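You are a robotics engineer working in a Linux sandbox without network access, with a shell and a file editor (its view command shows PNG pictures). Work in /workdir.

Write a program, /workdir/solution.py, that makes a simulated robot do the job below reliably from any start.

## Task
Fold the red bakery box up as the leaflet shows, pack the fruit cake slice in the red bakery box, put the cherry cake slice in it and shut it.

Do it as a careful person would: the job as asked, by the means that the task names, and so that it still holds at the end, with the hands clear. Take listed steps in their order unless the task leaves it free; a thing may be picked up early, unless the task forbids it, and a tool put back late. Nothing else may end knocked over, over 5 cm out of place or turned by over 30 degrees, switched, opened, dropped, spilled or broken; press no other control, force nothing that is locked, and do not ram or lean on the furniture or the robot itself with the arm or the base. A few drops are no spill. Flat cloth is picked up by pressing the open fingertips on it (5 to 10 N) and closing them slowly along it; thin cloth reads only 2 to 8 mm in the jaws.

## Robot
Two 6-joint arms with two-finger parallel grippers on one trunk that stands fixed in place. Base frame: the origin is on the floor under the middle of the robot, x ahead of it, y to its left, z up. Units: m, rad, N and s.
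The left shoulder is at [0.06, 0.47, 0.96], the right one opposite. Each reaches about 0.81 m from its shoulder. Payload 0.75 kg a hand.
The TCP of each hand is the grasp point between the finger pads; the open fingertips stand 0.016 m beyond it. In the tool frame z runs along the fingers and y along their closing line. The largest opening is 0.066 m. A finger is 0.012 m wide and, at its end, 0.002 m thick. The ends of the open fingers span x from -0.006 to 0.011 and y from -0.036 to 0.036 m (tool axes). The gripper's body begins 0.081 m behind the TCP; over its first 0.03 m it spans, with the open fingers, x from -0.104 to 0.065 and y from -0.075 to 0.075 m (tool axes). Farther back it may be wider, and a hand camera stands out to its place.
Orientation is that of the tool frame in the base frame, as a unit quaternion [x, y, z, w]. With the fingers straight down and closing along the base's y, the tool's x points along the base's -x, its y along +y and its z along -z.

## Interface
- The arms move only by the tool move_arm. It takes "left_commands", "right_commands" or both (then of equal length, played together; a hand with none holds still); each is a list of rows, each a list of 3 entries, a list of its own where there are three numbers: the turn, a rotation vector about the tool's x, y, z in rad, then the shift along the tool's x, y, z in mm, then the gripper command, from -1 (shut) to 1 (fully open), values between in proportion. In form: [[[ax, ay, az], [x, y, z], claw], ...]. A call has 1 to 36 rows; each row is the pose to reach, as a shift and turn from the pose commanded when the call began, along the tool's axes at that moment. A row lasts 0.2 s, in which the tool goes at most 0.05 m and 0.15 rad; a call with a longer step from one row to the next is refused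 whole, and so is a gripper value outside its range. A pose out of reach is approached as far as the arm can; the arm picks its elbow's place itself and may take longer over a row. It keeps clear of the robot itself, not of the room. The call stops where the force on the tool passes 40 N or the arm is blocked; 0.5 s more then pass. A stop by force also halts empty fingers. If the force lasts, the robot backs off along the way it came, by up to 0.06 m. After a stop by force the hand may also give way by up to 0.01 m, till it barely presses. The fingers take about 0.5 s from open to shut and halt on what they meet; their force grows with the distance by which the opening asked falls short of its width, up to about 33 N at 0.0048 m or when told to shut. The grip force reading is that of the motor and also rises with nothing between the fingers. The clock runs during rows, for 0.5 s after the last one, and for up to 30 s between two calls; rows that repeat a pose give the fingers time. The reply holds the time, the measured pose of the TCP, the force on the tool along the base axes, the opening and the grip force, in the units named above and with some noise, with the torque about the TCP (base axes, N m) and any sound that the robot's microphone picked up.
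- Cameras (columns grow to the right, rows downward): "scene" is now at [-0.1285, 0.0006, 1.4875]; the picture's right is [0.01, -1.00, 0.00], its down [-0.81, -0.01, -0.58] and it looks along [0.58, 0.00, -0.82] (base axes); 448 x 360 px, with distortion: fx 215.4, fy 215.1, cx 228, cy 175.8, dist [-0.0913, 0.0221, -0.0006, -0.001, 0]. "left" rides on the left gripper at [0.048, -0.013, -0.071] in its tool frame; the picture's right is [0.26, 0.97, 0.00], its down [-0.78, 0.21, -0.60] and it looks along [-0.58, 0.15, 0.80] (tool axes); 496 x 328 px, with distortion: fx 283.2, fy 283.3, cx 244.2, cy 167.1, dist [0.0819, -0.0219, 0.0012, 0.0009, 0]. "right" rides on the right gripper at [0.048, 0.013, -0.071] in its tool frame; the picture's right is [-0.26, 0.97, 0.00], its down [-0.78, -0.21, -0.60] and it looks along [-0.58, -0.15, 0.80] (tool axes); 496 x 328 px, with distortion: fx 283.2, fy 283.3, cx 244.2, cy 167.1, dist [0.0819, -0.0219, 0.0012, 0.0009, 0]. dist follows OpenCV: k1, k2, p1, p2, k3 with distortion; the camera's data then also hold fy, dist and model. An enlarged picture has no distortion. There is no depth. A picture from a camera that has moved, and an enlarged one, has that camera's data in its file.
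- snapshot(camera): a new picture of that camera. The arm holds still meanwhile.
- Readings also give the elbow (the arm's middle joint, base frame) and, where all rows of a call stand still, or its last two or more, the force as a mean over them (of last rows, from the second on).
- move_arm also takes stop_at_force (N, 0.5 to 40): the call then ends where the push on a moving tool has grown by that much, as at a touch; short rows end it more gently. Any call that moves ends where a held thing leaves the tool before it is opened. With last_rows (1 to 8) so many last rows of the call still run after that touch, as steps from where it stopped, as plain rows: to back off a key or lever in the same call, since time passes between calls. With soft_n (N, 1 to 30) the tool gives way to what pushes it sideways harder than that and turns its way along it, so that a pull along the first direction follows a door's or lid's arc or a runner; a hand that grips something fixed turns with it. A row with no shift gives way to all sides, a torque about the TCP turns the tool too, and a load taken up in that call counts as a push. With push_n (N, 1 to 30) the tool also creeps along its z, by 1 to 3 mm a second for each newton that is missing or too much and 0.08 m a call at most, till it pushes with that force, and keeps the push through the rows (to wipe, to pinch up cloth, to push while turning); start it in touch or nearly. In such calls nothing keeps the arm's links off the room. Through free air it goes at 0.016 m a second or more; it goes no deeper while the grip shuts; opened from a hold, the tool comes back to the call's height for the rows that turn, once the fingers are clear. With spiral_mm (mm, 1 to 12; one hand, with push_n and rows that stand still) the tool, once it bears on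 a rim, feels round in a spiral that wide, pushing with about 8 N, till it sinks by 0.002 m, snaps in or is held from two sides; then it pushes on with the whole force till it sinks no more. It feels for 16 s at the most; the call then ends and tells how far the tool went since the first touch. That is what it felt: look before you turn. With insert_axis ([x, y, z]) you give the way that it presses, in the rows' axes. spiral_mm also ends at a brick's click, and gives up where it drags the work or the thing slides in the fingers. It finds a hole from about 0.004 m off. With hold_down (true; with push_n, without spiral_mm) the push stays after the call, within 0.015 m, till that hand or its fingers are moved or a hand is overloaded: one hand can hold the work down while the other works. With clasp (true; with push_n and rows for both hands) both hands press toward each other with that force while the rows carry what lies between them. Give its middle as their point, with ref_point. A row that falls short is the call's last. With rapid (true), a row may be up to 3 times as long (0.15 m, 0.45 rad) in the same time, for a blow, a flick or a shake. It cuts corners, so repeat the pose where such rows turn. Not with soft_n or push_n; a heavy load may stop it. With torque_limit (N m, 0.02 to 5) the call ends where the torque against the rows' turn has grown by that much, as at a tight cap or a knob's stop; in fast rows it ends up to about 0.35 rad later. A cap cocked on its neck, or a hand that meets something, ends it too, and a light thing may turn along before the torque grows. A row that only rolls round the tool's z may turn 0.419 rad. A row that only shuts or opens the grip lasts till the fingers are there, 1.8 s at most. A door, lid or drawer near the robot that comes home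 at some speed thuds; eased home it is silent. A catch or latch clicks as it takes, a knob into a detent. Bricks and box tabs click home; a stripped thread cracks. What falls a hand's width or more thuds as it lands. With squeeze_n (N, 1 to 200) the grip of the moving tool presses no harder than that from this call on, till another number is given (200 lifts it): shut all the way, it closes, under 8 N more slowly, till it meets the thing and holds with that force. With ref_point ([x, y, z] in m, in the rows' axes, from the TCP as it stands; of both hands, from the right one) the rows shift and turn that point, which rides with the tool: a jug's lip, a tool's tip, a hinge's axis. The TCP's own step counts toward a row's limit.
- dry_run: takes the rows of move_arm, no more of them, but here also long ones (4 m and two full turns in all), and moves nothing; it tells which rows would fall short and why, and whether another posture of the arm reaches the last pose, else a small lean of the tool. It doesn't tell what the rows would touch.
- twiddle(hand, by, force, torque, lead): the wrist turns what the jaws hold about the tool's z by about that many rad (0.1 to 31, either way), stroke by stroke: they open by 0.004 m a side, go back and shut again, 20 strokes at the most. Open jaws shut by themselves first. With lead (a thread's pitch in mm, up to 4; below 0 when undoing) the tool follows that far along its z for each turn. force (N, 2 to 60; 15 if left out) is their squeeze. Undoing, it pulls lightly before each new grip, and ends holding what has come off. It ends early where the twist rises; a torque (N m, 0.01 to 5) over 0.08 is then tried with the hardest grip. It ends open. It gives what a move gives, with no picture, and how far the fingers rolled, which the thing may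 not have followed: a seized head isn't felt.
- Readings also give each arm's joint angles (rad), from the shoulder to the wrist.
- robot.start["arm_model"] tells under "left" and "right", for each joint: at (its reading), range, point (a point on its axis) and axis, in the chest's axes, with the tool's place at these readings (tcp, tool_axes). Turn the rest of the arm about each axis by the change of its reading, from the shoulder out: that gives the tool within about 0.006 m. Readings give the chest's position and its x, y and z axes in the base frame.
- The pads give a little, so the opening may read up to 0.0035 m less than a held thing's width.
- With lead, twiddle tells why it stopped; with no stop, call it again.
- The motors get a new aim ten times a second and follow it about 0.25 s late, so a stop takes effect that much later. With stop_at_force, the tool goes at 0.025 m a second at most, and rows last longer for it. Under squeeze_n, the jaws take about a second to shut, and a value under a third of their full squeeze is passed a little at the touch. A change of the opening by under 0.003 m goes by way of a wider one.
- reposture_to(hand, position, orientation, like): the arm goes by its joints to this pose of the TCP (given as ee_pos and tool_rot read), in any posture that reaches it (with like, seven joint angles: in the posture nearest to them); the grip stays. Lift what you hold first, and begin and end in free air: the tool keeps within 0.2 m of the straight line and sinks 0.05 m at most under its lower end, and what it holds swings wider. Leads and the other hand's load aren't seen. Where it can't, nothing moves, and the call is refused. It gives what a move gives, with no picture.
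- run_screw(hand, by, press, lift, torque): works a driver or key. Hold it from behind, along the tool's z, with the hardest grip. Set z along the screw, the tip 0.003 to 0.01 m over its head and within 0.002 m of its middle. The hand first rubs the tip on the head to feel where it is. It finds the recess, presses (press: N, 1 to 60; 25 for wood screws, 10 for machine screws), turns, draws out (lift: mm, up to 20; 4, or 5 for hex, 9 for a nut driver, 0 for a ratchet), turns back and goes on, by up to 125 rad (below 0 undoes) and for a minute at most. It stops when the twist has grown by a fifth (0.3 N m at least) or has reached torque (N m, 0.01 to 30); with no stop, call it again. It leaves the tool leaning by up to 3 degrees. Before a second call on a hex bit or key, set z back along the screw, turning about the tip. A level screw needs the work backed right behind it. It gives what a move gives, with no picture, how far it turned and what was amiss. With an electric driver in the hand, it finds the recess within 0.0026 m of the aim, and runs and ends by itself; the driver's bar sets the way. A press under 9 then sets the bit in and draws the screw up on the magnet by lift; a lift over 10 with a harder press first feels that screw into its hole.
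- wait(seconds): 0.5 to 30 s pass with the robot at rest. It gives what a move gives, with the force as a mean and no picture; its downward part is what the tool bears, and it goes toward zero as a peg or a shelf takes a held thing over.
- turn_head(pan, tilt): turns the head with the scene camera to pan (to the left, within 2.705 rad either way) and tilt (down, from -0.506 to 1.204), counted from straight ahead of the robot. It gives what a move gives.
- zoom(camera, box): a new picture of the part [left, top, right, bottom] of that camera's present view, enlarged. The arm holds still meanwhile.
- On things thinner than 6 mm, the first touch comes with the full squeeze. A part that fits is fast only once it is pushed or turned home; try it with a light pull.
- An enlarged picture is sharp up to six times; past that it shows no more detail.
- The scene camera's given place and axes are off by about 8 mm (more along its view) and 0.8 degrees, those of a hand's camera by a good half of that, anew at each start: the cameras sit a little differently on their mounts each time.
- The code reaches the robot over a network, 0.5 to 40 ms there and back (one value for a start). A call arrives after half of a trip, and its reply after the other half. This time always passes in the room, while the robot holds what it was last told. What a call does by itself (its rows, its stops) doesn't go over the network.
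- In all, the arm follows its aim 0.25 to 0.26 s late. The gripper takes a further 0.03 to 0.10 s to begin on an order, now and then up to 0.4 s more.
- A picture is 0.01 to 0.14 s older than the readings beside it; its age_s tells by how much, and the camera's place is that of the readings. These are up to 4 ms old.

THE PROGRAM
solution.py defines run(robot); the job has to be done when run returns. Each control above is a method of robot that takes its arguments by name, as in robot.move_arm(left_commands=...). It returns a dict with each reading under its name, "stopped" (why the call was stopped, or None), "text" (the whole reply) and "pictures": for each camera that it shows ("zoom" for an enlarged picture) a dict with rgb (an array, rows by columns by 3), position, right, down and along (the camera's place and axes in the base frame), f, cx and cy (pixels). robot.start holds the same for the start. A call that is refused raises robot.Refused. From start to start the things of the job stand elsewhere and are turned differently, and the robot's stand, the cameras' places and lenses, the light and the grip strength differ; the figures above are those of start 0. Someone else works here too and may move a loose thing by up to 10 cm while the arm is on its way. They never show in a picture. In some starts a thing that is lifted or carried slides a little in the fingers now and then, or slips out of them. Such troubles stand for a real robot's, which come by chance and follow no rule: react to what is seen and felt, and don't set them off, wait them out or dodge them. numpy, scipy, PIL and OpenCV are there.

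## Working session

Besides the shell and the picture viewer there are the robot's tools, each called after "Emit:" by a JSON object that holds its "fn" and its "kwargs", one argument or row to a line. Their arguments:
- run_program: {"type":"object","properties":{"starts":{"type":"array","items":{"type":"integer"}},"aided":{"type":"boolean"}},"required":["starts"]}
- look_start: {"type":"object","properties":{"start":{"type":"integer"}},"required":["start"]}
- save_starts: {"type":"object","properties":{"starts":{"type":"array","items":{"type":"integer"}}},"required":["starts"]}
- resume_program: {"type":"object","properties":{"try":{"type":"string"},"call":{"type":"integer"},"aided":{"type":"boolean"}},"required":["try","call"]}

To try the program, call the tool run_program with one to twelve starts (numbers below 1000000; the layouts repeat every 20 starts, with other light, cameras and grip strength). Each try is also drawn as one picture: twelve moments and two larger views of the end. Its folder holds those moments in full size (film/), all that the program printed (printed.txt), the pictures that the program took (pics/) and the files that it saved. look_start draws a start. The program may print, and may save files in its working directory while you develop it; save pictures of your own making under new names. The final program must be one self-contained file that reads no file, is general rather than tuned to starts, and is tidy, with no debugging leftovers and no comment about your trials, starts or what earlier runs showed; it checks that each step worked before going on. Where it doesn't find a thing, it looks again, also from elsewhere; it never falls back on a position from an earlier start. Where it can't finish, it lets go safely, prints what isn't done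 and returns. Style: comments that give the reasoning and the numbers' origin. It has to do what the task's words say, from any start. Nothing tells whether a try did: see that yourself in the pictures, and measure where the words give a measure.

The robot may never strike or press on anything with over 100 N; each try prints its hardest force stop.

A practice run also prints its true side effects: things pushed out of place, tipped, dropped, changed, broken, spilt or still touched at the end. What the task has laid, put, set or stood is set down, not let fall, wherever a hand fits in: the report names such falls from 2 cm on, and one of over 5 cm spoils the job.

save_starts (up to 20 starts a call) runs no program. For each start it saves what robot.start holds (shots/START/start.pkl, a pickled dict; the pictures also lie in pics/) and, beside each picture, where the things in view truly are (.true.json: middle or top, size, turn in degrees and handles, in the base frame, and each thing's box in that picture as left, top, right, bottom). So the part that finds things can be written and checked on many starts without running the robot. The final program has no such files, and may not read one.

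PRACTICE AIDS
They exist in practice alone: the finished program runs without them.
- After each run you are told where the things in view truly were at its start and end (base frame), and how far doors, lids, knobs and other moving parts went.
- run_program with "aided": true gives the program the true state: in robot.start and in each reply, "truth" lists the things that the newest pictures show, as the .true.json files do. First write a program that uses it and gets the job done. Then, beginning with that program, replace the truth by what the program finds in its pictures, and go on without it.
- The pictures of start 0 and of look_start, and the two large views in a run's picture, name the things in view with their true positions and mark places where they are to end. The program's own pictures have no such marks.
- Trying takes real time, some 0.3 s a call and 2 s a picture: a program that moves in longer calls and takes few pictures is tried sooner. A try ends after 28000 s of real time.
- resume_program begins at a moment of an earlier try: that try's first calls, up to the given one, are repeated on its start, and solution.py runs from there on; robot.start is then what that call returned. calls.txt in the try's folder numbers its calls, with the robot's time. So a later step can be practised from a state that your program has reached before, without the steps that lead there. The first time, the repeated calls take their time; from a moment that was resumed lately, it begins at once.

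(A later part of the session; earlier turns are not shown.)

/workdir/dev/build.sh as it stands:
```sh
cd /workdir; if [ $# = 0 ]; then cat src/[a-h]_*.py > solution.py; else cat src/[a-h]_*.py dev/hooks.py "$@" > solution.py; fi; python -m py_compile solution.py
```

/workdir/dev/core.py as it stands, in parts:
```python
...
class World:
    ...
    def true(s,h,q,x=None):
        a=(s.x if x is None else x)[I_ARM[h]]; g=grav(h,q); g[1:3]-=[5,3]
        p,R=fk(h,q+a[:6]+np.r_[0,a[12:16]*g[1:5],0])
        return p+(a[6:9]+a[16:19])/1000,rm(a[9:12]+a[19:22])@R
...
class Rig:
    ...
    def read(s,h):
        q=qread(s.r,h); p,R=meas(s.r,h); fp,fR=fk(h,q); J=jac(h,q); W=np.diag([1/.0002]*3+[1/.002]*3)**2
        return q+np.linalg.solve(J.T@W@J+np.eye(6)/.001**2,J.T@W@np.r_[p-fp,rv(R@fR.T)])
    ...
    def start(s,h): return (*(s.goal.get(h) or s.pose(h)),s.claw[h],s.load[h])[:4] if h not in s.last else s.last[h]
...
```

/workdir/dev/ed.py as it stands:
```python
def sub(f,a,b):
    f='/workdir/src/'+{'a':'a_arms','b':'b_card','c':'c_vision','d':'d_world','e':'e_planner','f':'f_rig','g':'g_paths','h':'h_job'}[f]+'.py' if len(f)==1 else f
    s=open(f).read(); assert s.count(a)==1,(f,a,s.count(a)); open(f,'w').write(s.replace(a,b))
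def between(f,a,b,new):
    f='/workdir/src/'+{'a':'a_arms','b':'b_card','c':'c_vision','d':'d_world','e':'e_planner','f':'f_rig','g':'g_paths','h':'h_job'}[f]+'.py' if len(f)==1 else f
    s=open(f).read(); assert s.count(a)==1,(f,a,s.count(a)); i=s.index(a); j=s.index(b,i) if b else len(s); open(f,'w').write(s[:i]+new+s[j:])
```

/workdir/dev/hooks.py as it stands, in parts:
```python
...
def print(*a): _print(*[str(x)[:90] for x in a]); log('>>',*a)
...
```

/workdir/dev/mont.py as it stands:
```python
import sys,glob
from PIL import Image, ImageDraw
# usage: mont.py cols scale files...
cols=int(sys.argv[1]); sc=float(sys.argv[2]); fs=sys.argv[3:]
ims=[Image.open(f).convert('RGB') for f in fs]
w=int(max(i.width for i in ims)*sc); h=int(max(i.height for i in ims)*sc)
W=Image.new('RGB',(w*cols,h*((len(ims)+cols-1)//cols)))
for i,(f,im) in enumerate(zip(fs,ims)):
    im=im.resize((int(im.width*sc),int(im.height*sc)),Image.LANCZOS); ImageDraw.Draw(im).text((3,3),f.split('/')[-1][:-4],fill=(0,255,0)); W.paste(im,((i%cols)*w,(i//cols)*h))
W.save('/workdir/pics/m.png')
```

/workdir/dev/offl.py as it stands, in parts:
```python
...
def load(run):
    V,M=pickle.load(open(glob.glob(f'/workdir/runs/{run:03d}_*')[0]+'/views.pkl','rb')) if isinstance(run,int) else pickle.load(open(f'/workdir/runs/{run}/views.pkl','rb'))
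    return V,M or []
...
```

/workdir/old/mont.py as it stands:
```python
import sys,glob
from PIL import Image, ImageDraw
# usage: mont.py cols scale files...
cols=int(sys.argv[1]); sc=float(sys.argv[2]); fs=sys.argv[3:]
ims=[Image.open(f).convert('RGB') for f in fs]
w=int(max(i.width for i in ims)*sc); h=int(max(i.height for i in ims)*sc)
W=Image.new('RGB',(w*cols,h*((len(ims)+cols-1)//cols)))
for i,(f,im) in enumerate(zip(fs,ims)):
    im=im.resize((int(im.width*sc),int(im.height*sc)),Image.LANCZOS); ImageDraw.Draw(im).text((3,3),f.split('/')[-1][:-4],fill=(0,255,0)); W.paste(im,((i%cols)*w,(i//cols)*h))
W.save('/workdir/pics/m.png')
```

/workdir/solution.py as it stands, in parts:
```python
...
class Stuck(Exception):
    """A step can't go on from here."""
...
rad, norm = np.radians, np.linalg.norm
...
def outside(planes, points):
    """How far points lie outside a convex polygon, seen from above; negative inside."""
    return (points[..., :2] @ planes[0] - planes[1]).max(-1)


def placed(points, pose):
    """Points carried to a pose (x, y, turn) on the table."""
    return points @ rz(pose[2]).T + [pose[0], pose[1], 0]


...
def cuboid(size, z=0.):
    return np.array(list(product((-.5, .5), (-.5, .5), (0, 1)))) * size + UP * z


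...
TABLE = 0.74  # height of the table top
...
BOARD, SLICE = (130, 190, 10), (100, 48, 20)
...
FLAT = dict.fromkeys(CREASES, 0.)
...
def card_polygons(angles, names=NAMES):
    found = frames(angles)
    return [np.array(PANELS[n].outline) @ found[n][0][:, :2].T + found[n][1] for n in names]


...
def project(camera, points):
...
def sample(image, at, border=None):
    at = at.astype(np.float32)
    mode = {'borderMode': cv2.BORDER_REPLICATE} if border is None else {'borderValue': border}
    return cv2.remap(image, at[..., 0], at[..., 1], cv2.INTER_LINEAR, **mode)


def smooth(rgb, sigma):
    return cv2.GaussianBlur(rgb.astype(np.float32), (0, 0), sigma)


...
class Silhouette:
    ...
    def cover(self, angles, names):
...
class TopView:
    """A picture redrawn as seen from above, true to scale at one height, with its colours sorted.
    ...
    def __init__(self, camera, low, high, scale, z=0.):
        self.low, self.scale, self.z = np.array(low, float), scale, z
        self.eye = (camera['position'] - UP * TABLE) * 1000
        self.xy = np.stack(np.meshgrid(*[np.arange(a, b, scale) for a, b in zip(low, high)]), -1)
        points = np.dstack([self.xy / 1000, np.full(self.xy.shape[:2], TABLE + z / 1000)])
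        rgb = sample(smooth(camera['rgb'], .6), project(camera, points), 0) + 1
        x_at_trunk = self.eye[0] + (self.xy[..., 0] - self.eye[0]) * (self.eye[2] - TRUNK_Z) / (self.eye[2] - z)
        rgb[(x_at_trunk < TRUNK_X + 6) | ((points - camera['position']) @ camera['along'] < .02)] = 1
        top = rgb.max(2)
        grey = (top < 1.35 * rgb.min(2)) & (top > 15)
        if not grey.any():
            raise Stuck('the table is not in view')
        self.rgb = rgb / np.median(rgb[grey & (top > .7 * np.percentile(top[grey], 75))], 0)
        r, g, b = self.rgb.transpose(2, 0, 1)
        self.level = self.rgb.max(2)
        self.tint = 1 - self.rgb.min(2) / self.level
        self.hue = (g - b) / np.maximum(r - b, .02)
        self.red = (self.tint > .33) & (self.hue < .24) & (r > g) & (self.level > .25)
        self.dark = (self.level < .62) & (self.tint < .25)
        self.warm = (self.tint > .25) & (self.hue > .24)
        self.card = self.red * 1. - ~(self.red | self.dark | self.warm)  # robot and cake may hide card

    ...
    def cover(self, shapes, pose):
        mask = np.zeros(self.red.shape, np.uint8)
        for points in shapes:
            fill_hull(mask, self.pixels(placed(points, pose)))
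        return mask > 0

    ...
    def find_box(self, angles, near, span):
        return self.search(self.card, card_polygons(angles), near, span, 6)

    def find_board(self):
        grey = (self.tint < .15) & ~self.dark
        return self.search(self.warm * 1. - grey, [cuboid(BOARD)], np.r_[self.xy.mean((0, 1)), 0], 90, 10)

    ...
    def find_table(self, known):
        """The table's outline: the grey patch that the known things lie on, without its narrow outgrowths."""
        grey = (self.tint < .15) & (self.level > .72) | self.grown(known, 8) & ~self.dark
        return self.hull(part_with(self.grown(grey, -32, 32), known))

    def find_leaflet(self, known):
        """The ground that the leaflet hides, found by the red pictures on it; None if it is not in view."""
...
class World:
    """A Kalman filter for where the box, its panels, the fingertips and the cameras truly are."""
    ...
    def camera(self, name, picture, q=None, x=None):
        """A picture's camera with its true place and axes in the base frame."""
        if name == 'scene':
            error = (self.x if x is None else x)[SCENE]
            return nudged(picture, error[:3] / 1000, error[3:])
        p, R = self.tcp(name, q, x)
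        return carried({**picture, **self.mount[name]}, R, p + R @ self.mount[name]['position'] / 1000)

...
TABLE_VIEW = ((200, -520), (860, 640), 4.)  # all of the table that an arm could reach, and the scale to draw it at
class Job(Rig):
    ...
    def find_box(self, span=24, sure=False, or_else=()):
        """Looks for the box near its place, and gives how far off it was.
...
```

```bash
cd /workdir; sed -n 480,540p src/h_job.py; sed -n 246,312p src/g_paths.py; ls runs/115_start134/pics | head
```

```text
            self.follow({option.hand: [option.ways[2]._replace(force=-UP * push)]})
            if self.clicks >= 2:
                break
        self.do(option, 3, None)
        if self.clicks >= 2 or len(self.planner.failed) > 2:  # a wall that stands so much is fast, heard or not
            self.world.expect(dict(top=85, inner=95), .7)
            self.done = self.done - {'lock lost'} | {'lock'}
        self.measure(('front',), self.world.angles())

    def raise_back(self):
        angles = self.world.angles()
        paths = Paths(tip_paths(angles))
        option = self.prepare_alone(lambda: paths, 'lid')
        self.look(option.hand)
        self.do(option, 1, 2)
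        self.grip(option.hand, -1)
        self.do(option, 3, 9)
        self.wait(4)
        self.do(option, 9, -2)
        self.do(option, -2, None)
        self.measure(('back', 'lid'), at_least(angles, back=38, lid=6, **dict.fromkeys(BACK_EARS, 84)), loose=True)

    def lean_lid(self):
        angles = self.world.angles()
        option = self.prepare(lean_paths(angles), 'lid', good=4.5, upto=8)
        self.do(option, 1, 8)
        self.wait(3)
        self.do(option, 8, None)
        self.measure(LID, bent(angles, back=44, lid=17))
        self.done.add('lean')

    def fold_wing(self, name):
        angles = self.world.angles()
        if angles['back'] < 25:
            return self.raise_back()
        twist = angles[name] < 35
        option = self.prepare((twist_paths if twist else clamp_paths)(angles, name), 'lid')
        self.do(option, 1, 2)
        self.look(option.hand)
        if twist:
            self.grip(option.hand, -1)
            self.do(option, 2, None)
            return self.measure(('back', 'lid', name), bent(angles, **{name: 56}))
        self.do(option, 2, 8)
        self.wait(4)
        # A wing's outline hardly shows its angle, but the jaws do. Two layers lying flat read 2 to 7.5 mm; above 6,
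        # a fresh crease may still be short of flat.
        width, flat = self.width(option.hand), 6 if angles[name] < 72 else 10
        self.do(option, 8, None)
        rest = angles[name] if width < 1.5 else 97 if width < flat else 84
        self.measure(('back', 'lid', name), bent(angles, **{name: rest}))
        if rest > 90 and self.world.angles()[name] > 80:
            self.done.add(name)

    def fold_flap(self):
        angles = self.world.angles()
        if angles['back'] < 25:
            return self.raise_back()
        option = self.prepare(flap_paths(angles), 'lid')
        self.do(option, 1, 2)
        self.look(option.hand)
            + [way(states[-1], 12), way(states[-1], 16, 55)])


def pinch_paths(name, xy, states, slants, width):
    """The jaws take a panel of the lid from beyond the lid's end, and turn with it through these states."""
    for slant, flip in product(slants, (1, -1)):
        grip = tool_frame(rz(rad(slant)) @ [0, -1, 0], UP * flip)

        def way(state, claw, away=0.):
            R = frames(state)[name][0] @ grip
            return Way(on_panel(state, name, *xy) - R[:, 2] * away, R, claw, state, (name, 'lid'))

        yield abs(slant) / 40, ([way(states[0], claw_for(width), away) for away in (65, 0)]
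                                + [way(state, -1) for state in states]
                                + [way(states[-1], claw_for(width), away) for away in (0, 50)])


def twist_paths(angles, wing):
    """The wrist's roll gives a pinched wing its first bend."""
    side = np.sign(PANELS[wing].hinge[0])
    for extra, back in ((-1.5, angles['back']), (-.7, 80)):
        states = between_states(angles, bent(angles, back=back, **{wing: 112}), 6)
        states += between_states(states[-1], bent(angles, **{wing: 56}), 3)[1:]
        for cost, ways in pinch_paths(wing, (101 * side, 232), states, -side * np.arange(10, 41, 5), 30):
            yield cost + extra, ways


def clamp_paths(angles, wing):
    """The jaws squeeze a wing flat against the lid, after which it rests a little past square and clears the wall."""
    out = np.array([np.sign(PANELS[wing].hinge[0]), 0, 0])
    for flip, (extra, steeper) in product((1, -1), ((-1.5, 8), (-.7, 35))):
        def way(state, tilt=0., width=None, off=0., away=0., push=0.):
            # The pads stand astride the crease, on the two outer faces, 28 mm from it. The blunt corner tends to
            # slip out of them, and the box yields, so the hand pushes after it.
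            half, F = rad(180 - state[wing]) / 2, frames(state)['lid'][0]
            c, s = np.cos(half), np.sin(half)
            R = rx(-rad(tilt)) @ tool_frame(-F[:, 1], F @ (UP * c + out * s) * flip)
            inwards = F @ (UP * s - out * c)
            p = on_panel(state, 'lid', 72 * out[0], 233) + inwards * (28 * c - CARD / 2 * s - 5 - off)
            return Way(p - R[:, 2] * away, R, claw_for(56 * s + CARD * c if width is None else width), state,
                       (wing, 'lid') + ('flap',) * (off == 0), inwards * push)

        def at(angle):
            return bent(angles, back=min(88, angles['back'] + steeper), **{wing: angle})

        rest = bent(angles, **{wing: 96})
        yield extra, [way(angles, 10, 64, 32, 50), way(angles, 10, 64, 32), way(angles, 10, 64),
                      way(at(angles[wing]), 10, push=5), way(at(100), 7, push=8), way(at(125), 3, push=7),
                      way(at(150), push=4), way(at(172), 0, 0, push=2), way(at(140), 2), way(at(105), 7, 50),
                      way(rest, 7, 62, 30), way(rest, 7, 62, 30, 60)]


def flap_paths(angles):
    """The pinched flap is stood up while the lid leans back.

    The lid has no catch. The flap is creased only lightly, so that its spring wedges it behind the front wall."""
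    bend, rest = bent(angles, back=18, lid=6, flap=106), bent(angles, back=30, lid=10, flap=52)
    states = between_states(angles, bend, 6) + between_states(bend, rest, 3)[1:]
    for x in (0, -15, 15):
        for cost, ways in pinch_paths('flap', (x, 291), states, (0, -10, 10, -20, 20), 36):
            yield cost + abs(x) / 60, ways


# The slices lie side by side along y, 12 mm apart: that leaves room for a finger on either side of each, and for
# the wings. They are carried no higher than it takes to pass over the 54 mm walls.
SLICE_PLACE, CARRY_HEIGHT = {'fruit': (30., 2.), 'cherry': (-30., 2.)}, 70.

000_left.json
000_left.png
000_right.json
000_right.png
000_scene.json
000_scene.png
002_scene.json
002_scene.png
003_scene.json
003_scene.png
```

Emit:
{"fn": "save_starts", "kwargs": {
  "starts": [134]
}}

```text
shots/134: start.pkl, pics/000_scene.true.json, pics/000_right.true.json, pics/000_left.true.json
```

```bash
cd /workdir; cat > /tmp/t134.py <<'EOF'
import pickle,sys
exec(open('/workdir/solution.py').read())
st=pickle.load(open('/workdir/shots/134/start.pkl','rb'))
pic=st['pictures']['scene']
w=World(); view=TopView(w.camera('scene',pic),*TABLE_VIEW)
pose,seen,bel=view.find_box(FLAT,np.r_[view.xy.mean((0,1)),0],180); print(pose,seen,bel)
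known=view.cover(card_polygons(FLAT),pose)
print(view.find_board())
grey=(view.tint<.15)&(view.level>.72)
im=np.hstack([np.clip(view.rgb*128,0,255).astype(np.uint8),np.dstack([view.red,grey,known]).astype(np.uint8)*255,np.dstack([view.dark,view.warm,view.warm]).astype(np.uint8)*255])
im=cv2.resize(im,None,fx=2,fy=2,interpolation=0)
top=np.zeros((360,im.shape[1],3),np.uint8); top[:,:448]=pic['rgb']
cv2.imwrite('/workdir/pics/m.png',np.vstack([top,im])[...,::-1])
EOF
python /tmp/t134.py
```

```text
[432.18957346 145.82622433   1.17635192] 0.854803333820734 0.06477555198128382
(array([575.68404423, -89.02580305,  -0.6981317 ]), np.float64(0.9741427768409219), np.float64(0.0))
```

View /workdir/pics/m.png

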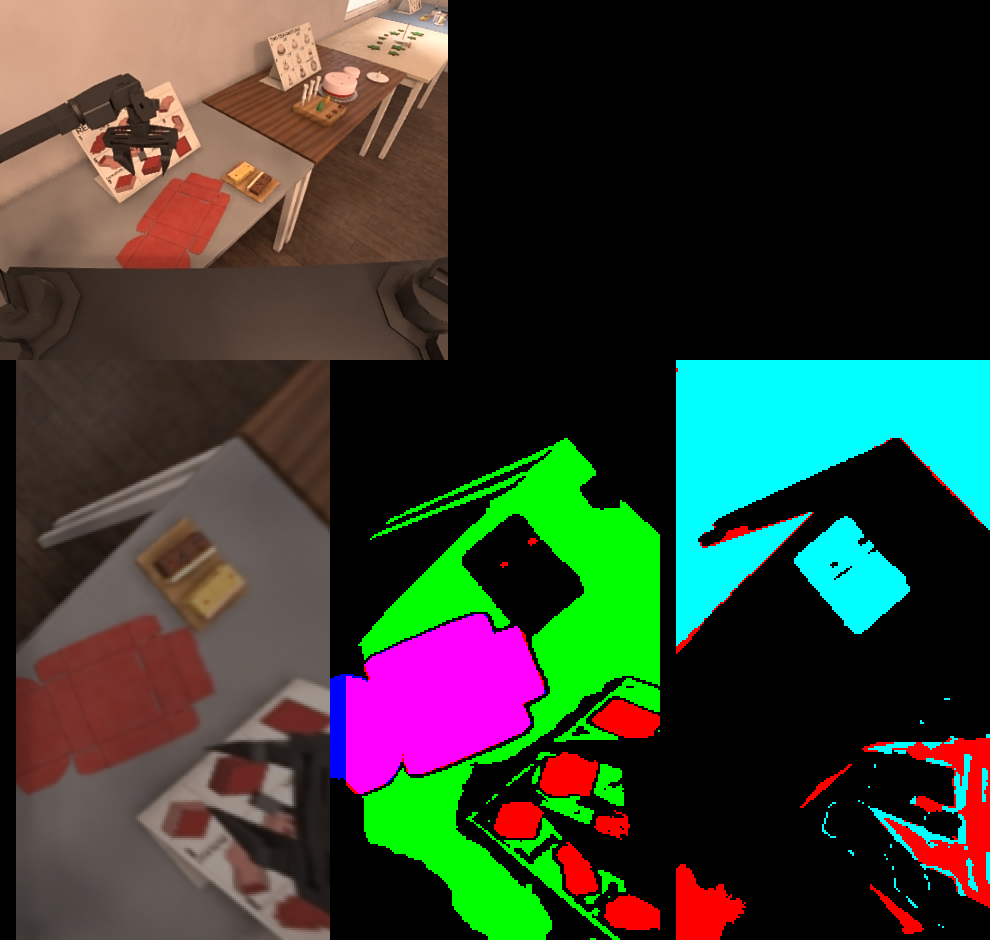

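```bash
cd /workdir; cat runs/115_start134/calls.txt; ls runs/115_start134/pics/*.png; cat > /tmp/t134b.py <<'EOF'
import pickle,sys,json,traceback
from PIL import Image
exec(open('/workdir/solution.py').read())
st=pickle.load(open('/workdir/shots/134/start.pkl','rb'))
pic=dict(st['pictures']['scene'])
pic['rgb']=np.array(Image.open('/workdir/runs/115_start134/pics/002_scene.png').convert('RGB'))
w=World(); view=TopView(w.camera('scene',pic),*TABLE_VIEW)
pose,seen,bel=view.find_box(FLAT,np.r_[view.xy.mean((0,1)),0],180); print(pose,seen,bel)
known=view.cover(card_polygons(FLAT),pose)
print(view.find_board())
grey=(view.tint<.15)&(view.level>.72)
im=np.hstack([np.clip(view.rgb*128,0,255).astype(np.uint8),np.dstack([view.red,grey,known]).astype(np.uint8)*255,np.dstack([view.dark,view.warm,view.warm]).astype(np.uint8)*255])
im=cv2.resize(im,None,fx=2,fy=2,interpolation=0)
top=np.zeros((360,im.shape[1],3),np.uint8); top[:,:448]=pic['rgb']
cv2.imwrite('/workdir/pics/m.png',np.vstack([top,im])[...,::-1])
print(pic['rgb'][200:215,90:110].mean((0,1)), pic['rgb'][170:180,285:295].mean((0,1)))
EOF
python /tmp/t134b.py; cat runs/115_start134/pics/003_scene.json | cut -c1-600
```

```text
1 3.1 s move_arm
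2 3.1 s snapshot
3 3.3 s snapshot
4 3.6 s snapshot
runs/115_start134/pics/000_left.png
runs/115_start134/pics/000_right.png
runs/115_start134/pics/000_scene.png
runs/115_start134/pics/002_scene.png
runs/115_start134/pics/003_scene.png
runs/115_start134/pics/004_scene.png
{"position": [-0.1195, -0.0007, 1.4996], "right": [-0.0083, -1.0, 0.0], "down": [-0.7235, 0.006, -0.6903], "along": [0.6903, -0.0057, -0.7235], "f": 263.9, "cx": 228.0, "cy": 175.8, "fy": 263.5, "dist": [-0.0913, 0.0221, -0.0006, -0.001, 0], "model": "radial", "age_s": 0.033}Traceback (most recent call last):
  File "/tmp/t134b.py", line 7, in <module>
    w=World(); view=TopView(w.camera('scene',pic),*TABLE_VIEW)
                    ~~~~~~~^^^^^^^^^^^^^^^^^^^^^^^^^^^^^^^^^^^
  File "<string>", line 645, in __init__
Stuck: the table is not in view
```

View /workdir/pics/m.png

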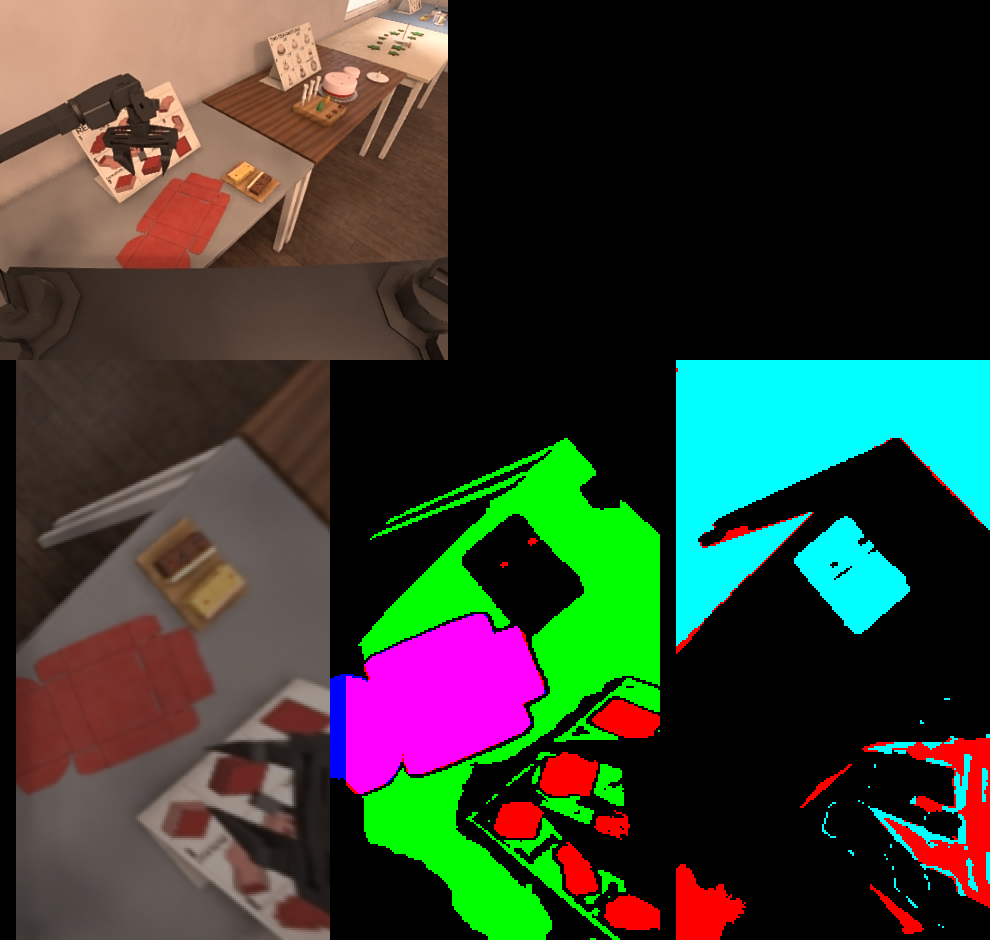

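```bash
cd /workdir; sed -n '1,/^class TopView/p' src/c_vision.py; ls shots | wc -l
```

```text
# ---------------------------------------------------------------------------------------------------- pictures

# A camera is the robot's own record of a picture, with its place and axes in whatever frame is in use.
AXES = ('right', 'down', 'along')


def axes_of(camera):
    return np.column_stack([camera[k] for k in AXES])


def carried(camera, R, position):
    return {**camera, 'position': position, **dict(zip(AXES, (R @ axes_of(camera)).T))}


def nudged(camera, shift, turn):
    return carried(camera, rotation(turn), camera['position'] + shift)


def seen_from(camera, R, origin):
    """A camera given in the base frame (m), in the frame with these axes and origin (mm)."""
    return carried(camera, R.T, R.T @ (camera['position'] - origin) * 1000)


def project(camera, points):
    x, y, z = np.moveaxis((np.asarray(points, float) - camera['position']) @ axes_of(camera), -1, 0)
    x, y = x / z, y / z
    if 'dist' in camera:
        k1, k2, p1, p2, _ = camera['dist']
        r = np.minimum(x * x + y * y, 2.5)
        k = 1 + k1 * r + k2 * r * r
        x, y = x * k + 2 * p1 * x * y + p2 * (r + 2 * x * x), y * k + p1 * (r + 2 * y * y) + 2 * p2 * x * y
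    return np.stack([camera['cx'] + camera['f'] * x, camera['cy'] + camera.get('fy', camera['f']) * y], -1)


def edge_normals(camera, points, tangents, outward):
    """Where points of edges show, and the outward direction across each edge there."""
    at = project(camera, points)
    t = project(camera, points + tangents * .4) - at
    n = t[..., ::-1] * [1, -1] / (norm(t, axis=-1, keepdims=True) + 1e-9)
    return at, n * np.sign((n * (project(camera, points + outward * .4) - at)).sum(-1, keepdims=True))


def sample(image, at, border=None):
    at = at.astype(np.float32)
    mode = {'borderMode': cv2.BORDER_REPLICATE} if border is None else {'borderValue': border}
    return cv2.remap(image, at[..., 0], at[..., 1], cv2.INTER_LINEAR, **mode)


def smooth(rgb, sigma):
    return cv2.GaussianBlur(rgb.astype(np.float32), (0, 0), sigma)


def robot_mask(rgb):
    """The robot is dark grey: under half as bright as the table or the card, and not red like card in shadow."""
    f = smooth(rgb, 1)
    dark = (f.max(2) < .5 * np.percentile(f.max(2), 85)) & (f[..., 0] < 1.5 * f[..., 1] + 8)
    solid = cv2.morphologyEx(dark.astype(np.uint8), cv2.MORPH_OPEN, np.ones((7, 7), np.uint8))
    return cv2.dilate(solid, np.ones((9, 9), np.uint8)).astype(np.float32)


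def steepest(gradient, peaks, offsets):
    """The middle of each gradient peak, to a fraction of a pixel."""
    weights = np.maximum(gradient, 0) ** 2 * (np.abs(np.arange(len(offsets)) - peaks[:, None]) <= 4)
    return (weights * offsets).sum(1) / (weights.sum(1) + 1e-9)


def robust_step(J, residuals, state, scales, trust):
    """A least-squares step that lets go of outliers. `state` is in units of its own standard deviations."""
    step = np.zeros(len(state))
    for scale in scales:
        weights = trust / (1 + ((residuals + J @ step) / scale) ** 2) ** 2 / scale ** 2
        information = J.T @ (J * weights[:, None]) + np.eye(len(state))
        step = -np.linalg.solve(information, J.T @ (weights * residuals) + state)
    return step, information


def find_card_edges(camera, angles, redness, robot, reach, without):
    """Looks across each visible edge of the model for the place where the red falls off."""
    eye = camera['position']
    points, outward, normals, facing = edge_points(angles, eye)
    at, across = edge_normals(camera, points, np.cross(normals, outward), outward)
    inside = ((at > 2) & (at < np.array(redness.shape[::-1]) - 3)).all(1) & ((points - eye) @ camera['along'] > 25)
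    i = np.flatnonzero(inside & (np.abs(facing) > .15) & ~hidden(angles, eye, points) & ~edges_of(without))
    if not len(i):
        return i, at[i], across[i], facing[i]
    offsets = np.arange(-reach - 2, reach + 2.01, .5)
    lines = at[i, None] + across[i, None] * offsets[:, None]
    profile, covered, offsets = sample(redness, lines), sample(robot, lines, 1), offsets[3:-3]
    level, inner = np.percentile(profile.max(1), 70), profile[:, :-6]
    drop = (inner - profile[:, 6:]) / (np.abs(inner + .25 * level) + 1e-6)
    drop *= (covered[:, :-6] + covered[:, 6:] < .5) & (inner > .3 * level)
    peaks = np.argmax(np.minimum(drop, .6) * (1 - .4 * np.abs(offsets) / reach), 1)
    found = at[i] + across[i] * steepest(profile[:, 2:-4] - profile[:, 4:-2], peaks, offsets)[:, None]
    good = drop[np.arange(len(i)), peaks] > .25
    return i[good], found[good], across[i][good], np.sign(facing[i][good])


def fit_mount(camera, width):
    """Corrects a hand camera's place in the tool frame by the edges of the fingers, which it always sees."""
    rows = []
    for side in (1, -1):
        y = width / 2 - .1
        for u in np.linspace(2, 30, 12):
            rows.append([(8.25 + .2 * u, side * (y + 1.9 + .42 * u), 15.9 - u), (.2, side * .42, -1), (1, 0, .3)])
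            rows.append([(-1.65 - .35 * u, side * (y + .1 * u), 15.9 - u), (-.35, side * .1, -1), (0, -side, 0)])
        rows += [[(x, side * y, 15.9), (1, 0, 0), (0, -side, 0)] for x in np.linspace(.3, 6.3, 6)]
    points, tangents, outward = np.array(rows).transpose(1, 0, 2)
    light = np.log(smooth(camera['rgb'].max(2), .7) + 15)

    def corrected(x):  # the mounts are off by some 4 mm and 0.3 degrees
        return nudged(camera, x[:3] * 4, x[3:] * .005)

    x = np.zeros(6)
    for reach in (40, 25, 15, 8, 4, 3, 3):
        at, across = edge_normals(corrected(x), points, tangents, outward)
        offsets = np.arange(-reach, reach + .01, .5)
        profile = sample(light, at[:, None] + across[:, None] * offsets[:, None])
        rise = profile[:, 2:] - profile[:, :-2]
        residuals = -steepest(np.exp(profile[:, 2:]) - np.exp(profile[:, :-2]), rise.argmax(1), offsets[1:-1])
        usable = (rise.max(1) > .1) & (at[:, 0] > 5) & (at < np.array(light.shape[::-1]) - 6).all(1)
        J = np.column_stack([((project(corrected(x + e * .02), points) - at) * across).sum(1) / .02 for e in np.eye(6)])
        x = x + robust_step(J, residuals, x, np.maximum(.6, reach / 2 * .75 ** np.arange(8)), usable)[0]
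    return {k: corrected(x)[k] for k in ('position',) + AXES}


class Silhouette:
    """Rates crease angles by how well the card's outline covers the red in a picture. Where red stands before red,
    the pale cut edges tell instead. Unlike the fit of edges this needs no good first guess."""

    def __init__(self, camera, angles, creases):
        rgb, self.camera, self.eye, self.axes = camera['rgb'], camera, camera['position'], axes_of(camera)
        self.f, self.centre = camera['f'] / 2, np.array([camera['cx'], camera['cy']]) / 2
        self.moving = moved_by(creases)
        mm = camera['f'] / norm(np.vstack(card_polygons(angles, self.moving)).mean(0) - self.eye)
        r, g, b = smooth(rgb, .8).transpose(2, 0, 1)
        red, free = (r > 1.4 * g) & (g - b < .2 * (r - b)), 1 - robot_mask(rgb)  # wood and cake are yellower
        grid = np.stack(np.meshgrid(np.arange(rgb.shape[1] // 2), np.arange(rgb.shape[0] // 2)), -1)
        rays = np.dstack([(grid - self.centre) / self.f, np.ones(grid.shape[:2])])
        self.areas = sample((2 * np.float32(red) - 1) * free, project(camera, self.eye + rays @ self.axes.T), 0)
        self.areas *= (2 / mm) ** 2 * ~self.cover(angles, [n for n in NAMES if n not in self.moving])

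        pale = cv2.morphologyEx(np.minimum((g + 4) / (r + 4), .8), cv2.MORPH_TOPHAT, disc(5 * mm))
        lines = smooth(cv2.dilate(np.clip(pale * 10 - .4, 0, 1) * free, disc(1.5 * mm)), 1.5 * mm)
        self.lines = lines - .3 * free * cv2.erode(np.float32(red), disc(3 * mm))
        own = edges_of(self.moving)
        self.rows = EDGES[own]
        for at in self.cut_edges(angles, EDGES[~own])[0]:  # lines that the other panels account for
            cv2.circle(self.lines, np.int32(at).tolist(), round(4 * mm), 0, -1)

    def cut_edges(self, angles, rows):
        """Where the edges that are in sight show, and how squarely their cut faces are turned to the eye."""
        points, outward = edge_points(angles, self.eye, rows, np.zeros(len(rows)))[:2]
        rays = points - self.eye
        seen = (rays @ self.axes[:, 2] > 20) & ~hidden(angles, self.eye, points, rows)
        return project(self.camera, points[seen]), -((outward * rays).sum(1) / norm(rays, axis=1))[seen]

    def cover(self, angles, names):
        mask = np.zeros(self.areas.shape, np.uint8)
        for polygon in card_polygons(angles, names):
            p = (polygon - self.eye) @ self.axes
            ahead = p[:, 2] > 20
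            if not ahead.all():  # only the part in front of the camera is drawn
                cut = ahead != np.roll(ahead, -1)
                a, b = p[cut], np.roll(p, -1, 0)[cut]
                p = np.vstack([p[ahead], a + (b - a) * (20 - a[:, 2:]) / (b - a)[:, 2:]])
            if len(p):
                fill_hull(mask, p[:, :2] / p[:, 2:] * self.f + self.centre)
        return mask > 0

    def score(self, angles):
        """The red less the other colours under the moving panels, in square mm; a line counts as 12 mm wide."""
        at, squareness = self.cut_edges(angles, self.rows)
        lines = sample(self.lines, at[None], 0)[0] @ np.clip(2.5 * squareness, 0, 1) if len(at) else 0
        return float(self.areas[self.cover(angles, self.moving)].sum() + 4 * 12 * lines)


def disc(radius):
    return cv2.getStructuringElement(cv2.MORPH_ELLIPSE, (2 * round(radius) + 1,) * 2)


def fill_hull(mask, pixels):
    cv2.fillConvexPoly(mask, cv2.convexHull(np.round(pixels * 16).astype(np.int32)), 1, shift=4)


# How far each crease can stand open or overbent when it is left alone.
ANGLE_RANGE = {'back': 88, 'roll': 184, 'flap': 120, 'wingR': 120, 'wingL': 120}


def best_angles(cameras, before, expected, creases):
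    """The angles of these creases that fit the pictures best."""
    silhouettes = [Silhouette(camera, expected, creases) for camera in cameras]
    # Where the pictures don't tell, a bias keeps an angle at what was expected; a stronger one if it was left alone.
    bias = {c: 3 if abs(angle_of(before, c) - angle_of(expected, c)) > 3 else 15 for c in creases}

    def merit(angles):
        return (sum(silhouette.score(angles) for silhouette in silhouettes)
                - sum(bias[c] * abs(angle_of(angles, c) - angle_of(expected, c)) for c in creases))

    best = expected
    # Creases in a row can make up for each other, so neighbours are searched together: widely, then finely.
    groups = list(zip(creases, creases[1:])) or [creases]
    for wide, group in product((True, False), groups):
        ticks = [np.arange(0, ANGLE_RANGE.get(c, 96) + 1, 8) if wide else angle_of(best, c) + np.arange(-6, 7, 2)
                 for c in group]
        best = max([best] + [bent(best, **dict(zip(group, values))) for values in product(*ticks)], key=merit)
    return best


class TopView:
21
```

Emit:
{"fn": "save_starts", "kwargs": {
  "starts": [1000,1001,1002,1003,1004,1005,1006,1007,1008,1009,1010,1011,1012,1013,1014,1015,1016,1017,1018,1019]
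}}

```text
shots/1000: start.pkl, pics/000_scene.true.json, pics/000_right.true.json, pics/000_left.true.json
shots/1001: start.pkl, pics/000_scene.true.json, pics/000_right.true.json, pics/000_left.true.json
shots/1002: start.pkl, pics/000_scene.true.json, pics/000_right.true.json, pics/000_left.true.json
shots/1003: start.pkl, pics/000_scene.true.json, pics/000_right.true.json, pics/000_left.true.json
shots/1004: start.pkl, pics/000_scene.true.json, pics/000_right.true.json, pics/000_left.true.json
shots/1005: start.pkl, pics/000_scene.true.json, pics/000_right.true.json, pics/000_left.true.json
shots/1006: start.pkl, pics/000_scene.true.json, pics/000_right.true.json, pics/000_left.true.json
shots/1007: start.pkl, pics/000_scene.true.json, pics/000_right.true.json, pics/000_left.true.json
shots/1008: start.pkl, pics/000_scene.true.json, pics/000_right.true.json, pics/000_left.true.json
shots/1009: start.pkl, pics/000_scene.true.json, pics/000_right.true.json, pics/000_left.true.json
shots/1010: start.pkl, pics/000_scene.true.json, pics/000_right.true.json, pics/000_left.true.json
shots/1011: start.pkl, pics/000_scene.true.json, pics/000_right.true.json, pics/000_left.true.json
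shots/1012: start.pkl, pics/000_scene.true.json, pics/000_right.true.json, pics/000_left.true.json
shots/1013: start.pkl, pics/000_scene.true.json, pics/000_right.true.json, pics/000_left.true.json
shots/1014: start.pkl, pics/000_scene.true.json, pics/000_right.true.json, pics/000_left.true.json
shots/1015: start.pkl, pics/000_scene.true.json, pics/000_right.true.json, pics/000_left.true.json
shots/1016: start.pkl, pics/000_scene.true.json, pics/000_right.true.json, pics/000_left.true.json
shots/1017: start.pkl, pics/000_scene.true.json, pics/000_right.true.json, pics/000_left.true.json
shots/1018: start.pkl, pics/000_scene.true.json, pics/000_right.true.json, pics/000_left.true.json
shots/1019: start.pkl, pics/000_scene.true.json, pics/000_right.true.json, pics/000_left.true.json
```

Emit:
{"fn": "save_starts", "kwargs": {
  "starts": [1020,1021,1022,1023,1024,1025,1026,1027,1028,1029,1030,1031,1032,1033,1034,1035,1036,1037,1038,1039]
}}

```text
shots/1020: start.pkl, pics/000_scene.true.json, pics/000_right.true.json, pics/000_left.true.json
shots/1021: start.pkl, pics/000_scene.true.json, pics/000_right.true.json, pics/000_left.true.json
shots/1022: start.pkl, pics/000_scene.true.json, pics/000_right.true.json, pics/000_left.true.json
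shots/1023: start.pkl, pics/000_scene.true.json, pics/000_right.true.json, pics/000_left.true.json
shots/1024: start.pkl, pics/000_scene.true.json, pics/000_right.true.json, pics/000_left.true.json
shots/1025: start.pkl, pics/000_scene.true.json, pics/000_right.true.json, pics/000_left.true.json
shots/1026: start.pkl, pics/000_scene.true.json, pics/000_right.true.json, pics/000_left.true.json
shots/1027: start.pkl, pics/000_scene.true.json, pics/000_right.true.json, pics/000_left.true.json
shots/1028: start.pkl, pics/000_scene.true.json, pics/000_right.true.json, pics/000_left.true.json
shots/1029: start.pkl, pics/000_scene.true.json, pics/000_right.true.json, pics/000_left.true.json
shots/1030: start.pkl, pics/000_scene.true.json, pics/000_right.true.json, pics/000_left.true.json
shots/1031: start.pkl, pics/000_scene.true.json, pics/000_right.true.json, pics/000_left.true.json
shots/1032: start.pkl, pics/000_scene.true.json, pics/000_right.true.json, pics/000_left.true.json
shots/1033: start.pkl, pics/000_scene.true.json, pics/000_right.true.json, pics/000_left.true.json
shots/1034: start.pkl, pics/000_scene.true.json, pics/000_right.true.json, pics/000_left.true.json
shots/1035: start.pkl, pics/000_scene.true.json, pics/000_right.true.json, pics/000_left.true.json
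shots/1036: start.pkl, pics/000_scene.true.json, pics/000_right.true.json, pics/000_left.true.json
shots/1037: start.pkl, pics/000_scene.true.json, pics/000_right.true.json, pics/000_left.true.json
shots/1038: start.pkl, pics/000_scene.true.json, pics/000_right.true.json, pics/000_left.true.json
shots/1039: start.pkl, pics/000_scene.true.json, pics/000_right.true.json, pics/000_left.true.json
```

```bash
cd /workdir; cat > /tmp/cast.py <<'EOF'
import pickle,glob,json
exec(open('/workdir/solution.py').read())
rows=[]
for d in sorted(glob.glob('/workdir/shots/*'),key=lambda d:int(d.split('/')[-1])):
    st=pickle.load(open(d+'/start.pkl','rb')); pic=st['pictures']['scene']
    tr=json.load(open(d+'/pics/000_scene.true.json'))
    things=tr if isinstance(tr,list) else tr.get('things') or list(tr.values())[0]
    b=[t for t in things if t['name']=='red bakery box']
    if not b: print(d,'no box'); continue
    b=b[0]; pose=np.r_[np.array(b['centre'][:2])*1000,rad(b['yaw'])]
    def col(pts):
        P=placed(np.array(pts,float),pose)/1000; P[:,2]=TABLE
        at=project(pic,P); return np.median(sample(smooth(pic['rgb'],1),at[None],0)[0],0)
    t=col([(s*150,y,0) for s in(1,-1) for y in range(-150,151,30)]+[(x,-200,0) for x in range(-100,101,30)])
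    c=col([(x,y,0) for x in range(-60,61,20) for y in range(-60,61,20)])
    rows.append((int(d.split('/')[-1]),t[0]/t[1],t[0]/t[2],t.max(),c[0]/c[1],c[0]/c[2],(c[1]-c[2])/(c[0]-c[2]),c[0]))
rows.sort(key=lambda r:r[2])
print('start  r/g r/b level | card r/g r/b hue level')
for r in rows[:5]+rows[len(rows)//2:len(rows)//2+1]+rows[-9:]: print('%5d %.2f %.2f %4.0f | %.2f %.2f %.2f %4.0f'%r)
print(len(rows),np.round(np.array(rows).min(0),2),np.round(np.array(rows).max(0),2))
EOF
python /tmp/cast.py
```

```text
start  r/g r/b level | card r/g r/b hue level
 1029 1.04 1.04  161 | 2.33 2.53 0.06  190
   17 1.05 1.07  161 | 2.40 2.65 0.06  168
 1014 1.04 1.08  153 | 2.35 2.66 0.08  188
 1004 1.04 1.09  122 | 2.48 2.86 0.08  155
 1009 1.05 1.09  161 | 2.36 2.69 0.08  194
 1023 1.15 1.21  188 | 2.30 2.66 0.09  218
 1038 1.35 1.47  151 | 2.51 2.97 0.09  185
   11 1.27 1.48  230 | 2.09 2.38 0.10  254
   15 1.37 1.58  197 | 2.48 3.13 0.12  239
  134 1.31 1.58  165 | 2.97 3.99 0.11  195
 1005 1.43 1.76  144 | 2.77 3.35 0.09  190
 1025 1.61 1.89  188 | 2.35 2.79 0.11  238
 1019 2.11 2.32  207 | 2.07 2.25 0.07  239
 1011 1.98 2.39  144 | 2.55 3.11 0.10  171
    5 2.03 2.41  149 | 2.51 3.05 0.11  186
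61 [0.000e+00 1.040e+00 1.040e+00 7.122e+01 2.070e+00 2.250e+00 6.000e-02
 9.544e+01] [1.0390e+03 2.1100e+00 2.4100e+00 2.3038e+02 2.9700e+00 3.9900e+00
 1.3000e-01 2.5438e+02]
```

```bash
cd /workdir; python dev/mont.py 3 0.8 $(for s in 5 1011 1019 1025 1005 134 15 11 1038; do echo shots/$s/pics/000_scene.png; done)
```

```text
(no output)
```

View /workdir/pics/m.png

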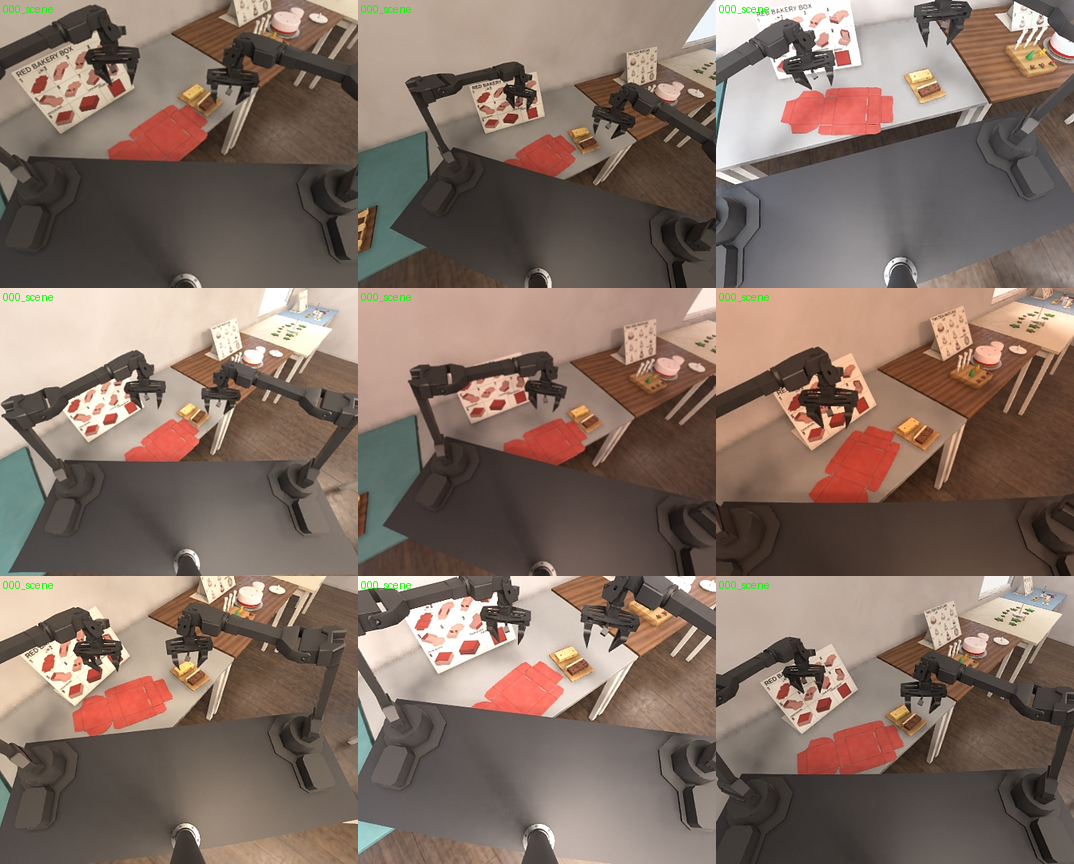

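```bash
cd /workdir; python - <<'EOF'
exec(open('/workdir/dev/ed.py').read())
sub('c','''        top = rgb.max(2)
        grey = (top < 1.35 * rgb.min(2)) & (top > 15)
        if not grey.any():
            raise Stuck('the table is not in view')
''','''        top = rgb.max(2)
        if top.max() <= 15:
            raise Stuck('the table is not in view')
        cast = np.where(top > 15, top / rgb.min(2), np.inf)
        grey = cast < max(1.35, 1.15 * np.percentile(cast[top > 15], 10))  # in warm light nothing is quite grey
''')
EOF
sh dev/build.sh; cat > /tmp/scan.py <<'EOF'
import pickle,glob,json,sys
from multiprocessing import Pool
exec(open('/workdir/solution.py').read())
def one(d):
    st=pickle.load(open(d+'/start.pkl','rb')); pic=st['pictures']['scene']
    tr=json.load(open(d+'/pics/000_scene.true.json'))
    things={t['name']:t for t in (tr if isinstance(tr,list) else tr.get('things') or list(tr.values())[0])}
    n=int(d.split('/')[-1]); w=World(); cam=w.camera('scene',pic)
    view=TopView(cam,*TABLE_VIEW)
    pose,seen,bel=view.find_box(FLAT,np.r_[view.xy.mean((0,1)),0],180)
    known=view.cover(card_polygons(FLAT),pose)
    raw=sample(smooth(pic['rgb'],.6),project(cam,np.dstack([view.xy/1000,np.full(view.xy.shape[:2],TABLE)])),0)+1
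    ref=np.median((raw/view.rgb)[known&(view.level>.3)],0)
    b=things.get('red bakery box'); e=norm(pose[:2]-np.array(b['centre'][:2])*1000) if b else -1
    board,bs,_=view.find_board()
    k=known|view.cover([cuboid((*BOARD[:2],30))],board)
    tb=view.find_table(k); area=(outside(tb,view.xy)<0).sum()*16/1e4
    lf=view.find_leaflet(k); la=0 if lf is None else (outside(lf,view.xy)<0).sum()*16/1e4
    card=np.median(raw[known&view.red],0)
    return n,ref[0]/ref[1],ref[0]/ref[2],ref.max(),e,seen,bel,bs,area,la,card[0]/card[1],card[0]
if __name__=='__main__':
    rows=Pool(4).map(one,glob.glob('/workdir/shots/*')); pickle.dump(rows,open('/tmp/scan.pkl','wb'))
    f='%5d r/g %.2f r/b %.2f lv %4.0f | err %3.0f seen %.2f bel %.2f board %.2f table %4.0f leaf %4.1f | card %.2f %4.0f'
    for key,sel in ((1,[0,1,-3,-2,-1]),(2,[0,1,-3,-2,-1]),(3,[0,1,2,-3,-2,-1]),(4,[-2,-1]),(5,[0,1]),(6,[-2,-1]),(8,[0,1,-1]),(9,[0,1,-2,-1])):
        rows.sort(key=lambda r:r[key]); print('by',key)
        for i in sel: print(f%rows[i])
    print(len(rows))
EOF
python /tmp/scan.py
```

```text
by 1
 1021 r/g 1.01 r/b 1.05 lv  149 | err  16 seen 0.73 bel 0.01 board 0.89 table   47 leaf 11.4 | card 2.24  173
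 1019 r/g 1.02 r/b 1.02 lv  210 | err  35 seen 1.00 bel 0.00 board 0.87 table   62 leaf  1.3 | card 2.10  232
 1016 r/g 1.18 r/b 1.40 lv  174 | err  18 seen 0.96 bel 0.04 board 0.88 table   54 leaf  8.7 | card 2.61  204
 1005 r/g 1.19 r/b 1.32 lv  153 | err  11 seen 0.75 bel 0.01 board 0.92 table   48 leaf 11.1 | card 2.66  183
  134 r/g 1.27 r/b 1.53 lv  159 | err   7 seen 0.84 bel 0.08 board 0.91 table   52 leaf 11.9 | card 2.84  189
by 2
 1019 r/g 1.02 r/b 1.02 lv  210 | err  35 seen 1.00 bel 0.00 board 0.87 table   62 leaf  1.3 | card 2.10  232
 1001 r/g 1.02 r/b 1.03 lv  176 | err  26 seen 0.75 bel 0.01 board 0.91 table   48 leaf 11.3 | card 2.22  201
 1005 r/g 1.19 r/b 1.32 lv  153 | err  11 seen 0.75 bel 0.01 board 0.92 table   48 leaf 11.1 | card 2.66  183
 1016 r/g 1.18 r/b 1.40 lv  174 | err  18 seen 0.96 bel 0.04 board 0.88 table   54 leaf  8.7 | card 2.61  204
  134 r/g 1.27 r/b 1.53 lv  159 | err   7 seen 0.84 bel 0.08 board 0.91 table   52 leaf 11.9 | card 2.84  189
by 3
    0 r/g 1.14 r/b 1.27 lv   81 | err   3 seen 0.79 bel 0.02 board 0.92 table   46 leaf 11.0 | card 2.78   92
   14 r/g 1.06 r/b 1.13 lv  120 | err  22 seen 0.88 bel 0.01 board 0.96 table   50 leaf 11.2 | card 2.38  146
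 1002 r/g 1.04 r/b 1.11 lv  128 | err  17 seen 0.74 bel 0.01 board 0.92 table   46 leaf 12.2 | card 2.33  150
 1019 r/g 1.02 r/b 1.02 lv  210 | err  35 seen 1.00 bel 0.00 board 0.87 table   62 leaf  1.3 | card 2.10  232
 1027 r/g 1.08 r/b 1.22 lv  219 | err  25 seen 0.83 bel 0.01 board 0.72 table   52 leaf  8.9 | card 2.26  243
   11 r/g 1.07 r/b 1.13 lv  223 | err  20 seen 0.65 bel 0.01 board 0.82 table   50 leaf  9.9 | card 2.08  254
by 4
    1 r/g 1.07 r/b 1.18 lv  202 | err  35 seen 0.76 bel 0.01 board 0.73 table   50 leaf  9.9 | card 2.25  225
 1011 r/g 1.10 r/b 1.22 lv  144 | err  37 seen 0.68 bel 0.01 board 0.96 table   50 leaf 10.7 | card 2.46  169
by 5
 1031 r/g 1.13 r/b 1.24 lv  166 | err   7 seen 0.61 bel 0.02 board 0.86 table   50 leaf 11.6 | card 2.49  200
   11 r/g 1.07 r/b 1.13 lv  223 | err  20 seen 0.65 bel 0.01 board 0.82 table   50 leaf  9.9 | card 2.08  254
by 6
   10 r/g 1.05 r/b 1.14 lv  156 | err   8 seen 0.93 bel 0.07 board 0.88 table   64 leaf  9.7 | card 2.32  180
  134 r/g 1.27 r/b 1.53 lv  159 | err   7 seen 0.84 bel 0.08 board 0.91 table   52 leaf 11.9 | card 2.84  189
by 8
 1025 r/g 1.08 r/b 1.17 lv  195 | err  19 seen 0.74 bel 0.02 board 0.83 table   44 leaf 11.0 | card 2.29  230
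    8 r/g 1.07 r/b 1.17 lv  143 | err   6 seen 0.69 bel 0.02 board 0.88 table   45 leaf 11.3 | card 2.37  171
    4 r/g 1.11 r/b 1.21 lv  158 | err  10 seen 0.98 bel 0.02 board 0.91 table   65 leaf  5.5 | card 2.47  176
by 9
 1019 r/g 1.02 r/b 1.02 lv  210 | err  35 seen 1.00 bel 0.00 board 0.87 table   62 leaf  1.3 | card 2.10  232
 1039 r/g 1.09 r/b 1.17 lv  163 | err   9 seen 0.95 bel 0.04 board 0.92 table   60 leaf  1.5 | card 2.39  178
    7 r/g 1.09 r/b 1.18 lv  179 | err  22 seen 0.74 bel 0.02 board 0.84 table   53 leaf 13.3 | card 2.35  209
    2 r/g 1.04 r/b 1.09 lv  153 | err   8 seen 0.71 bel 0.02 board 0.89 table   47 leaf 13.5 | card 2.26  179
61
```

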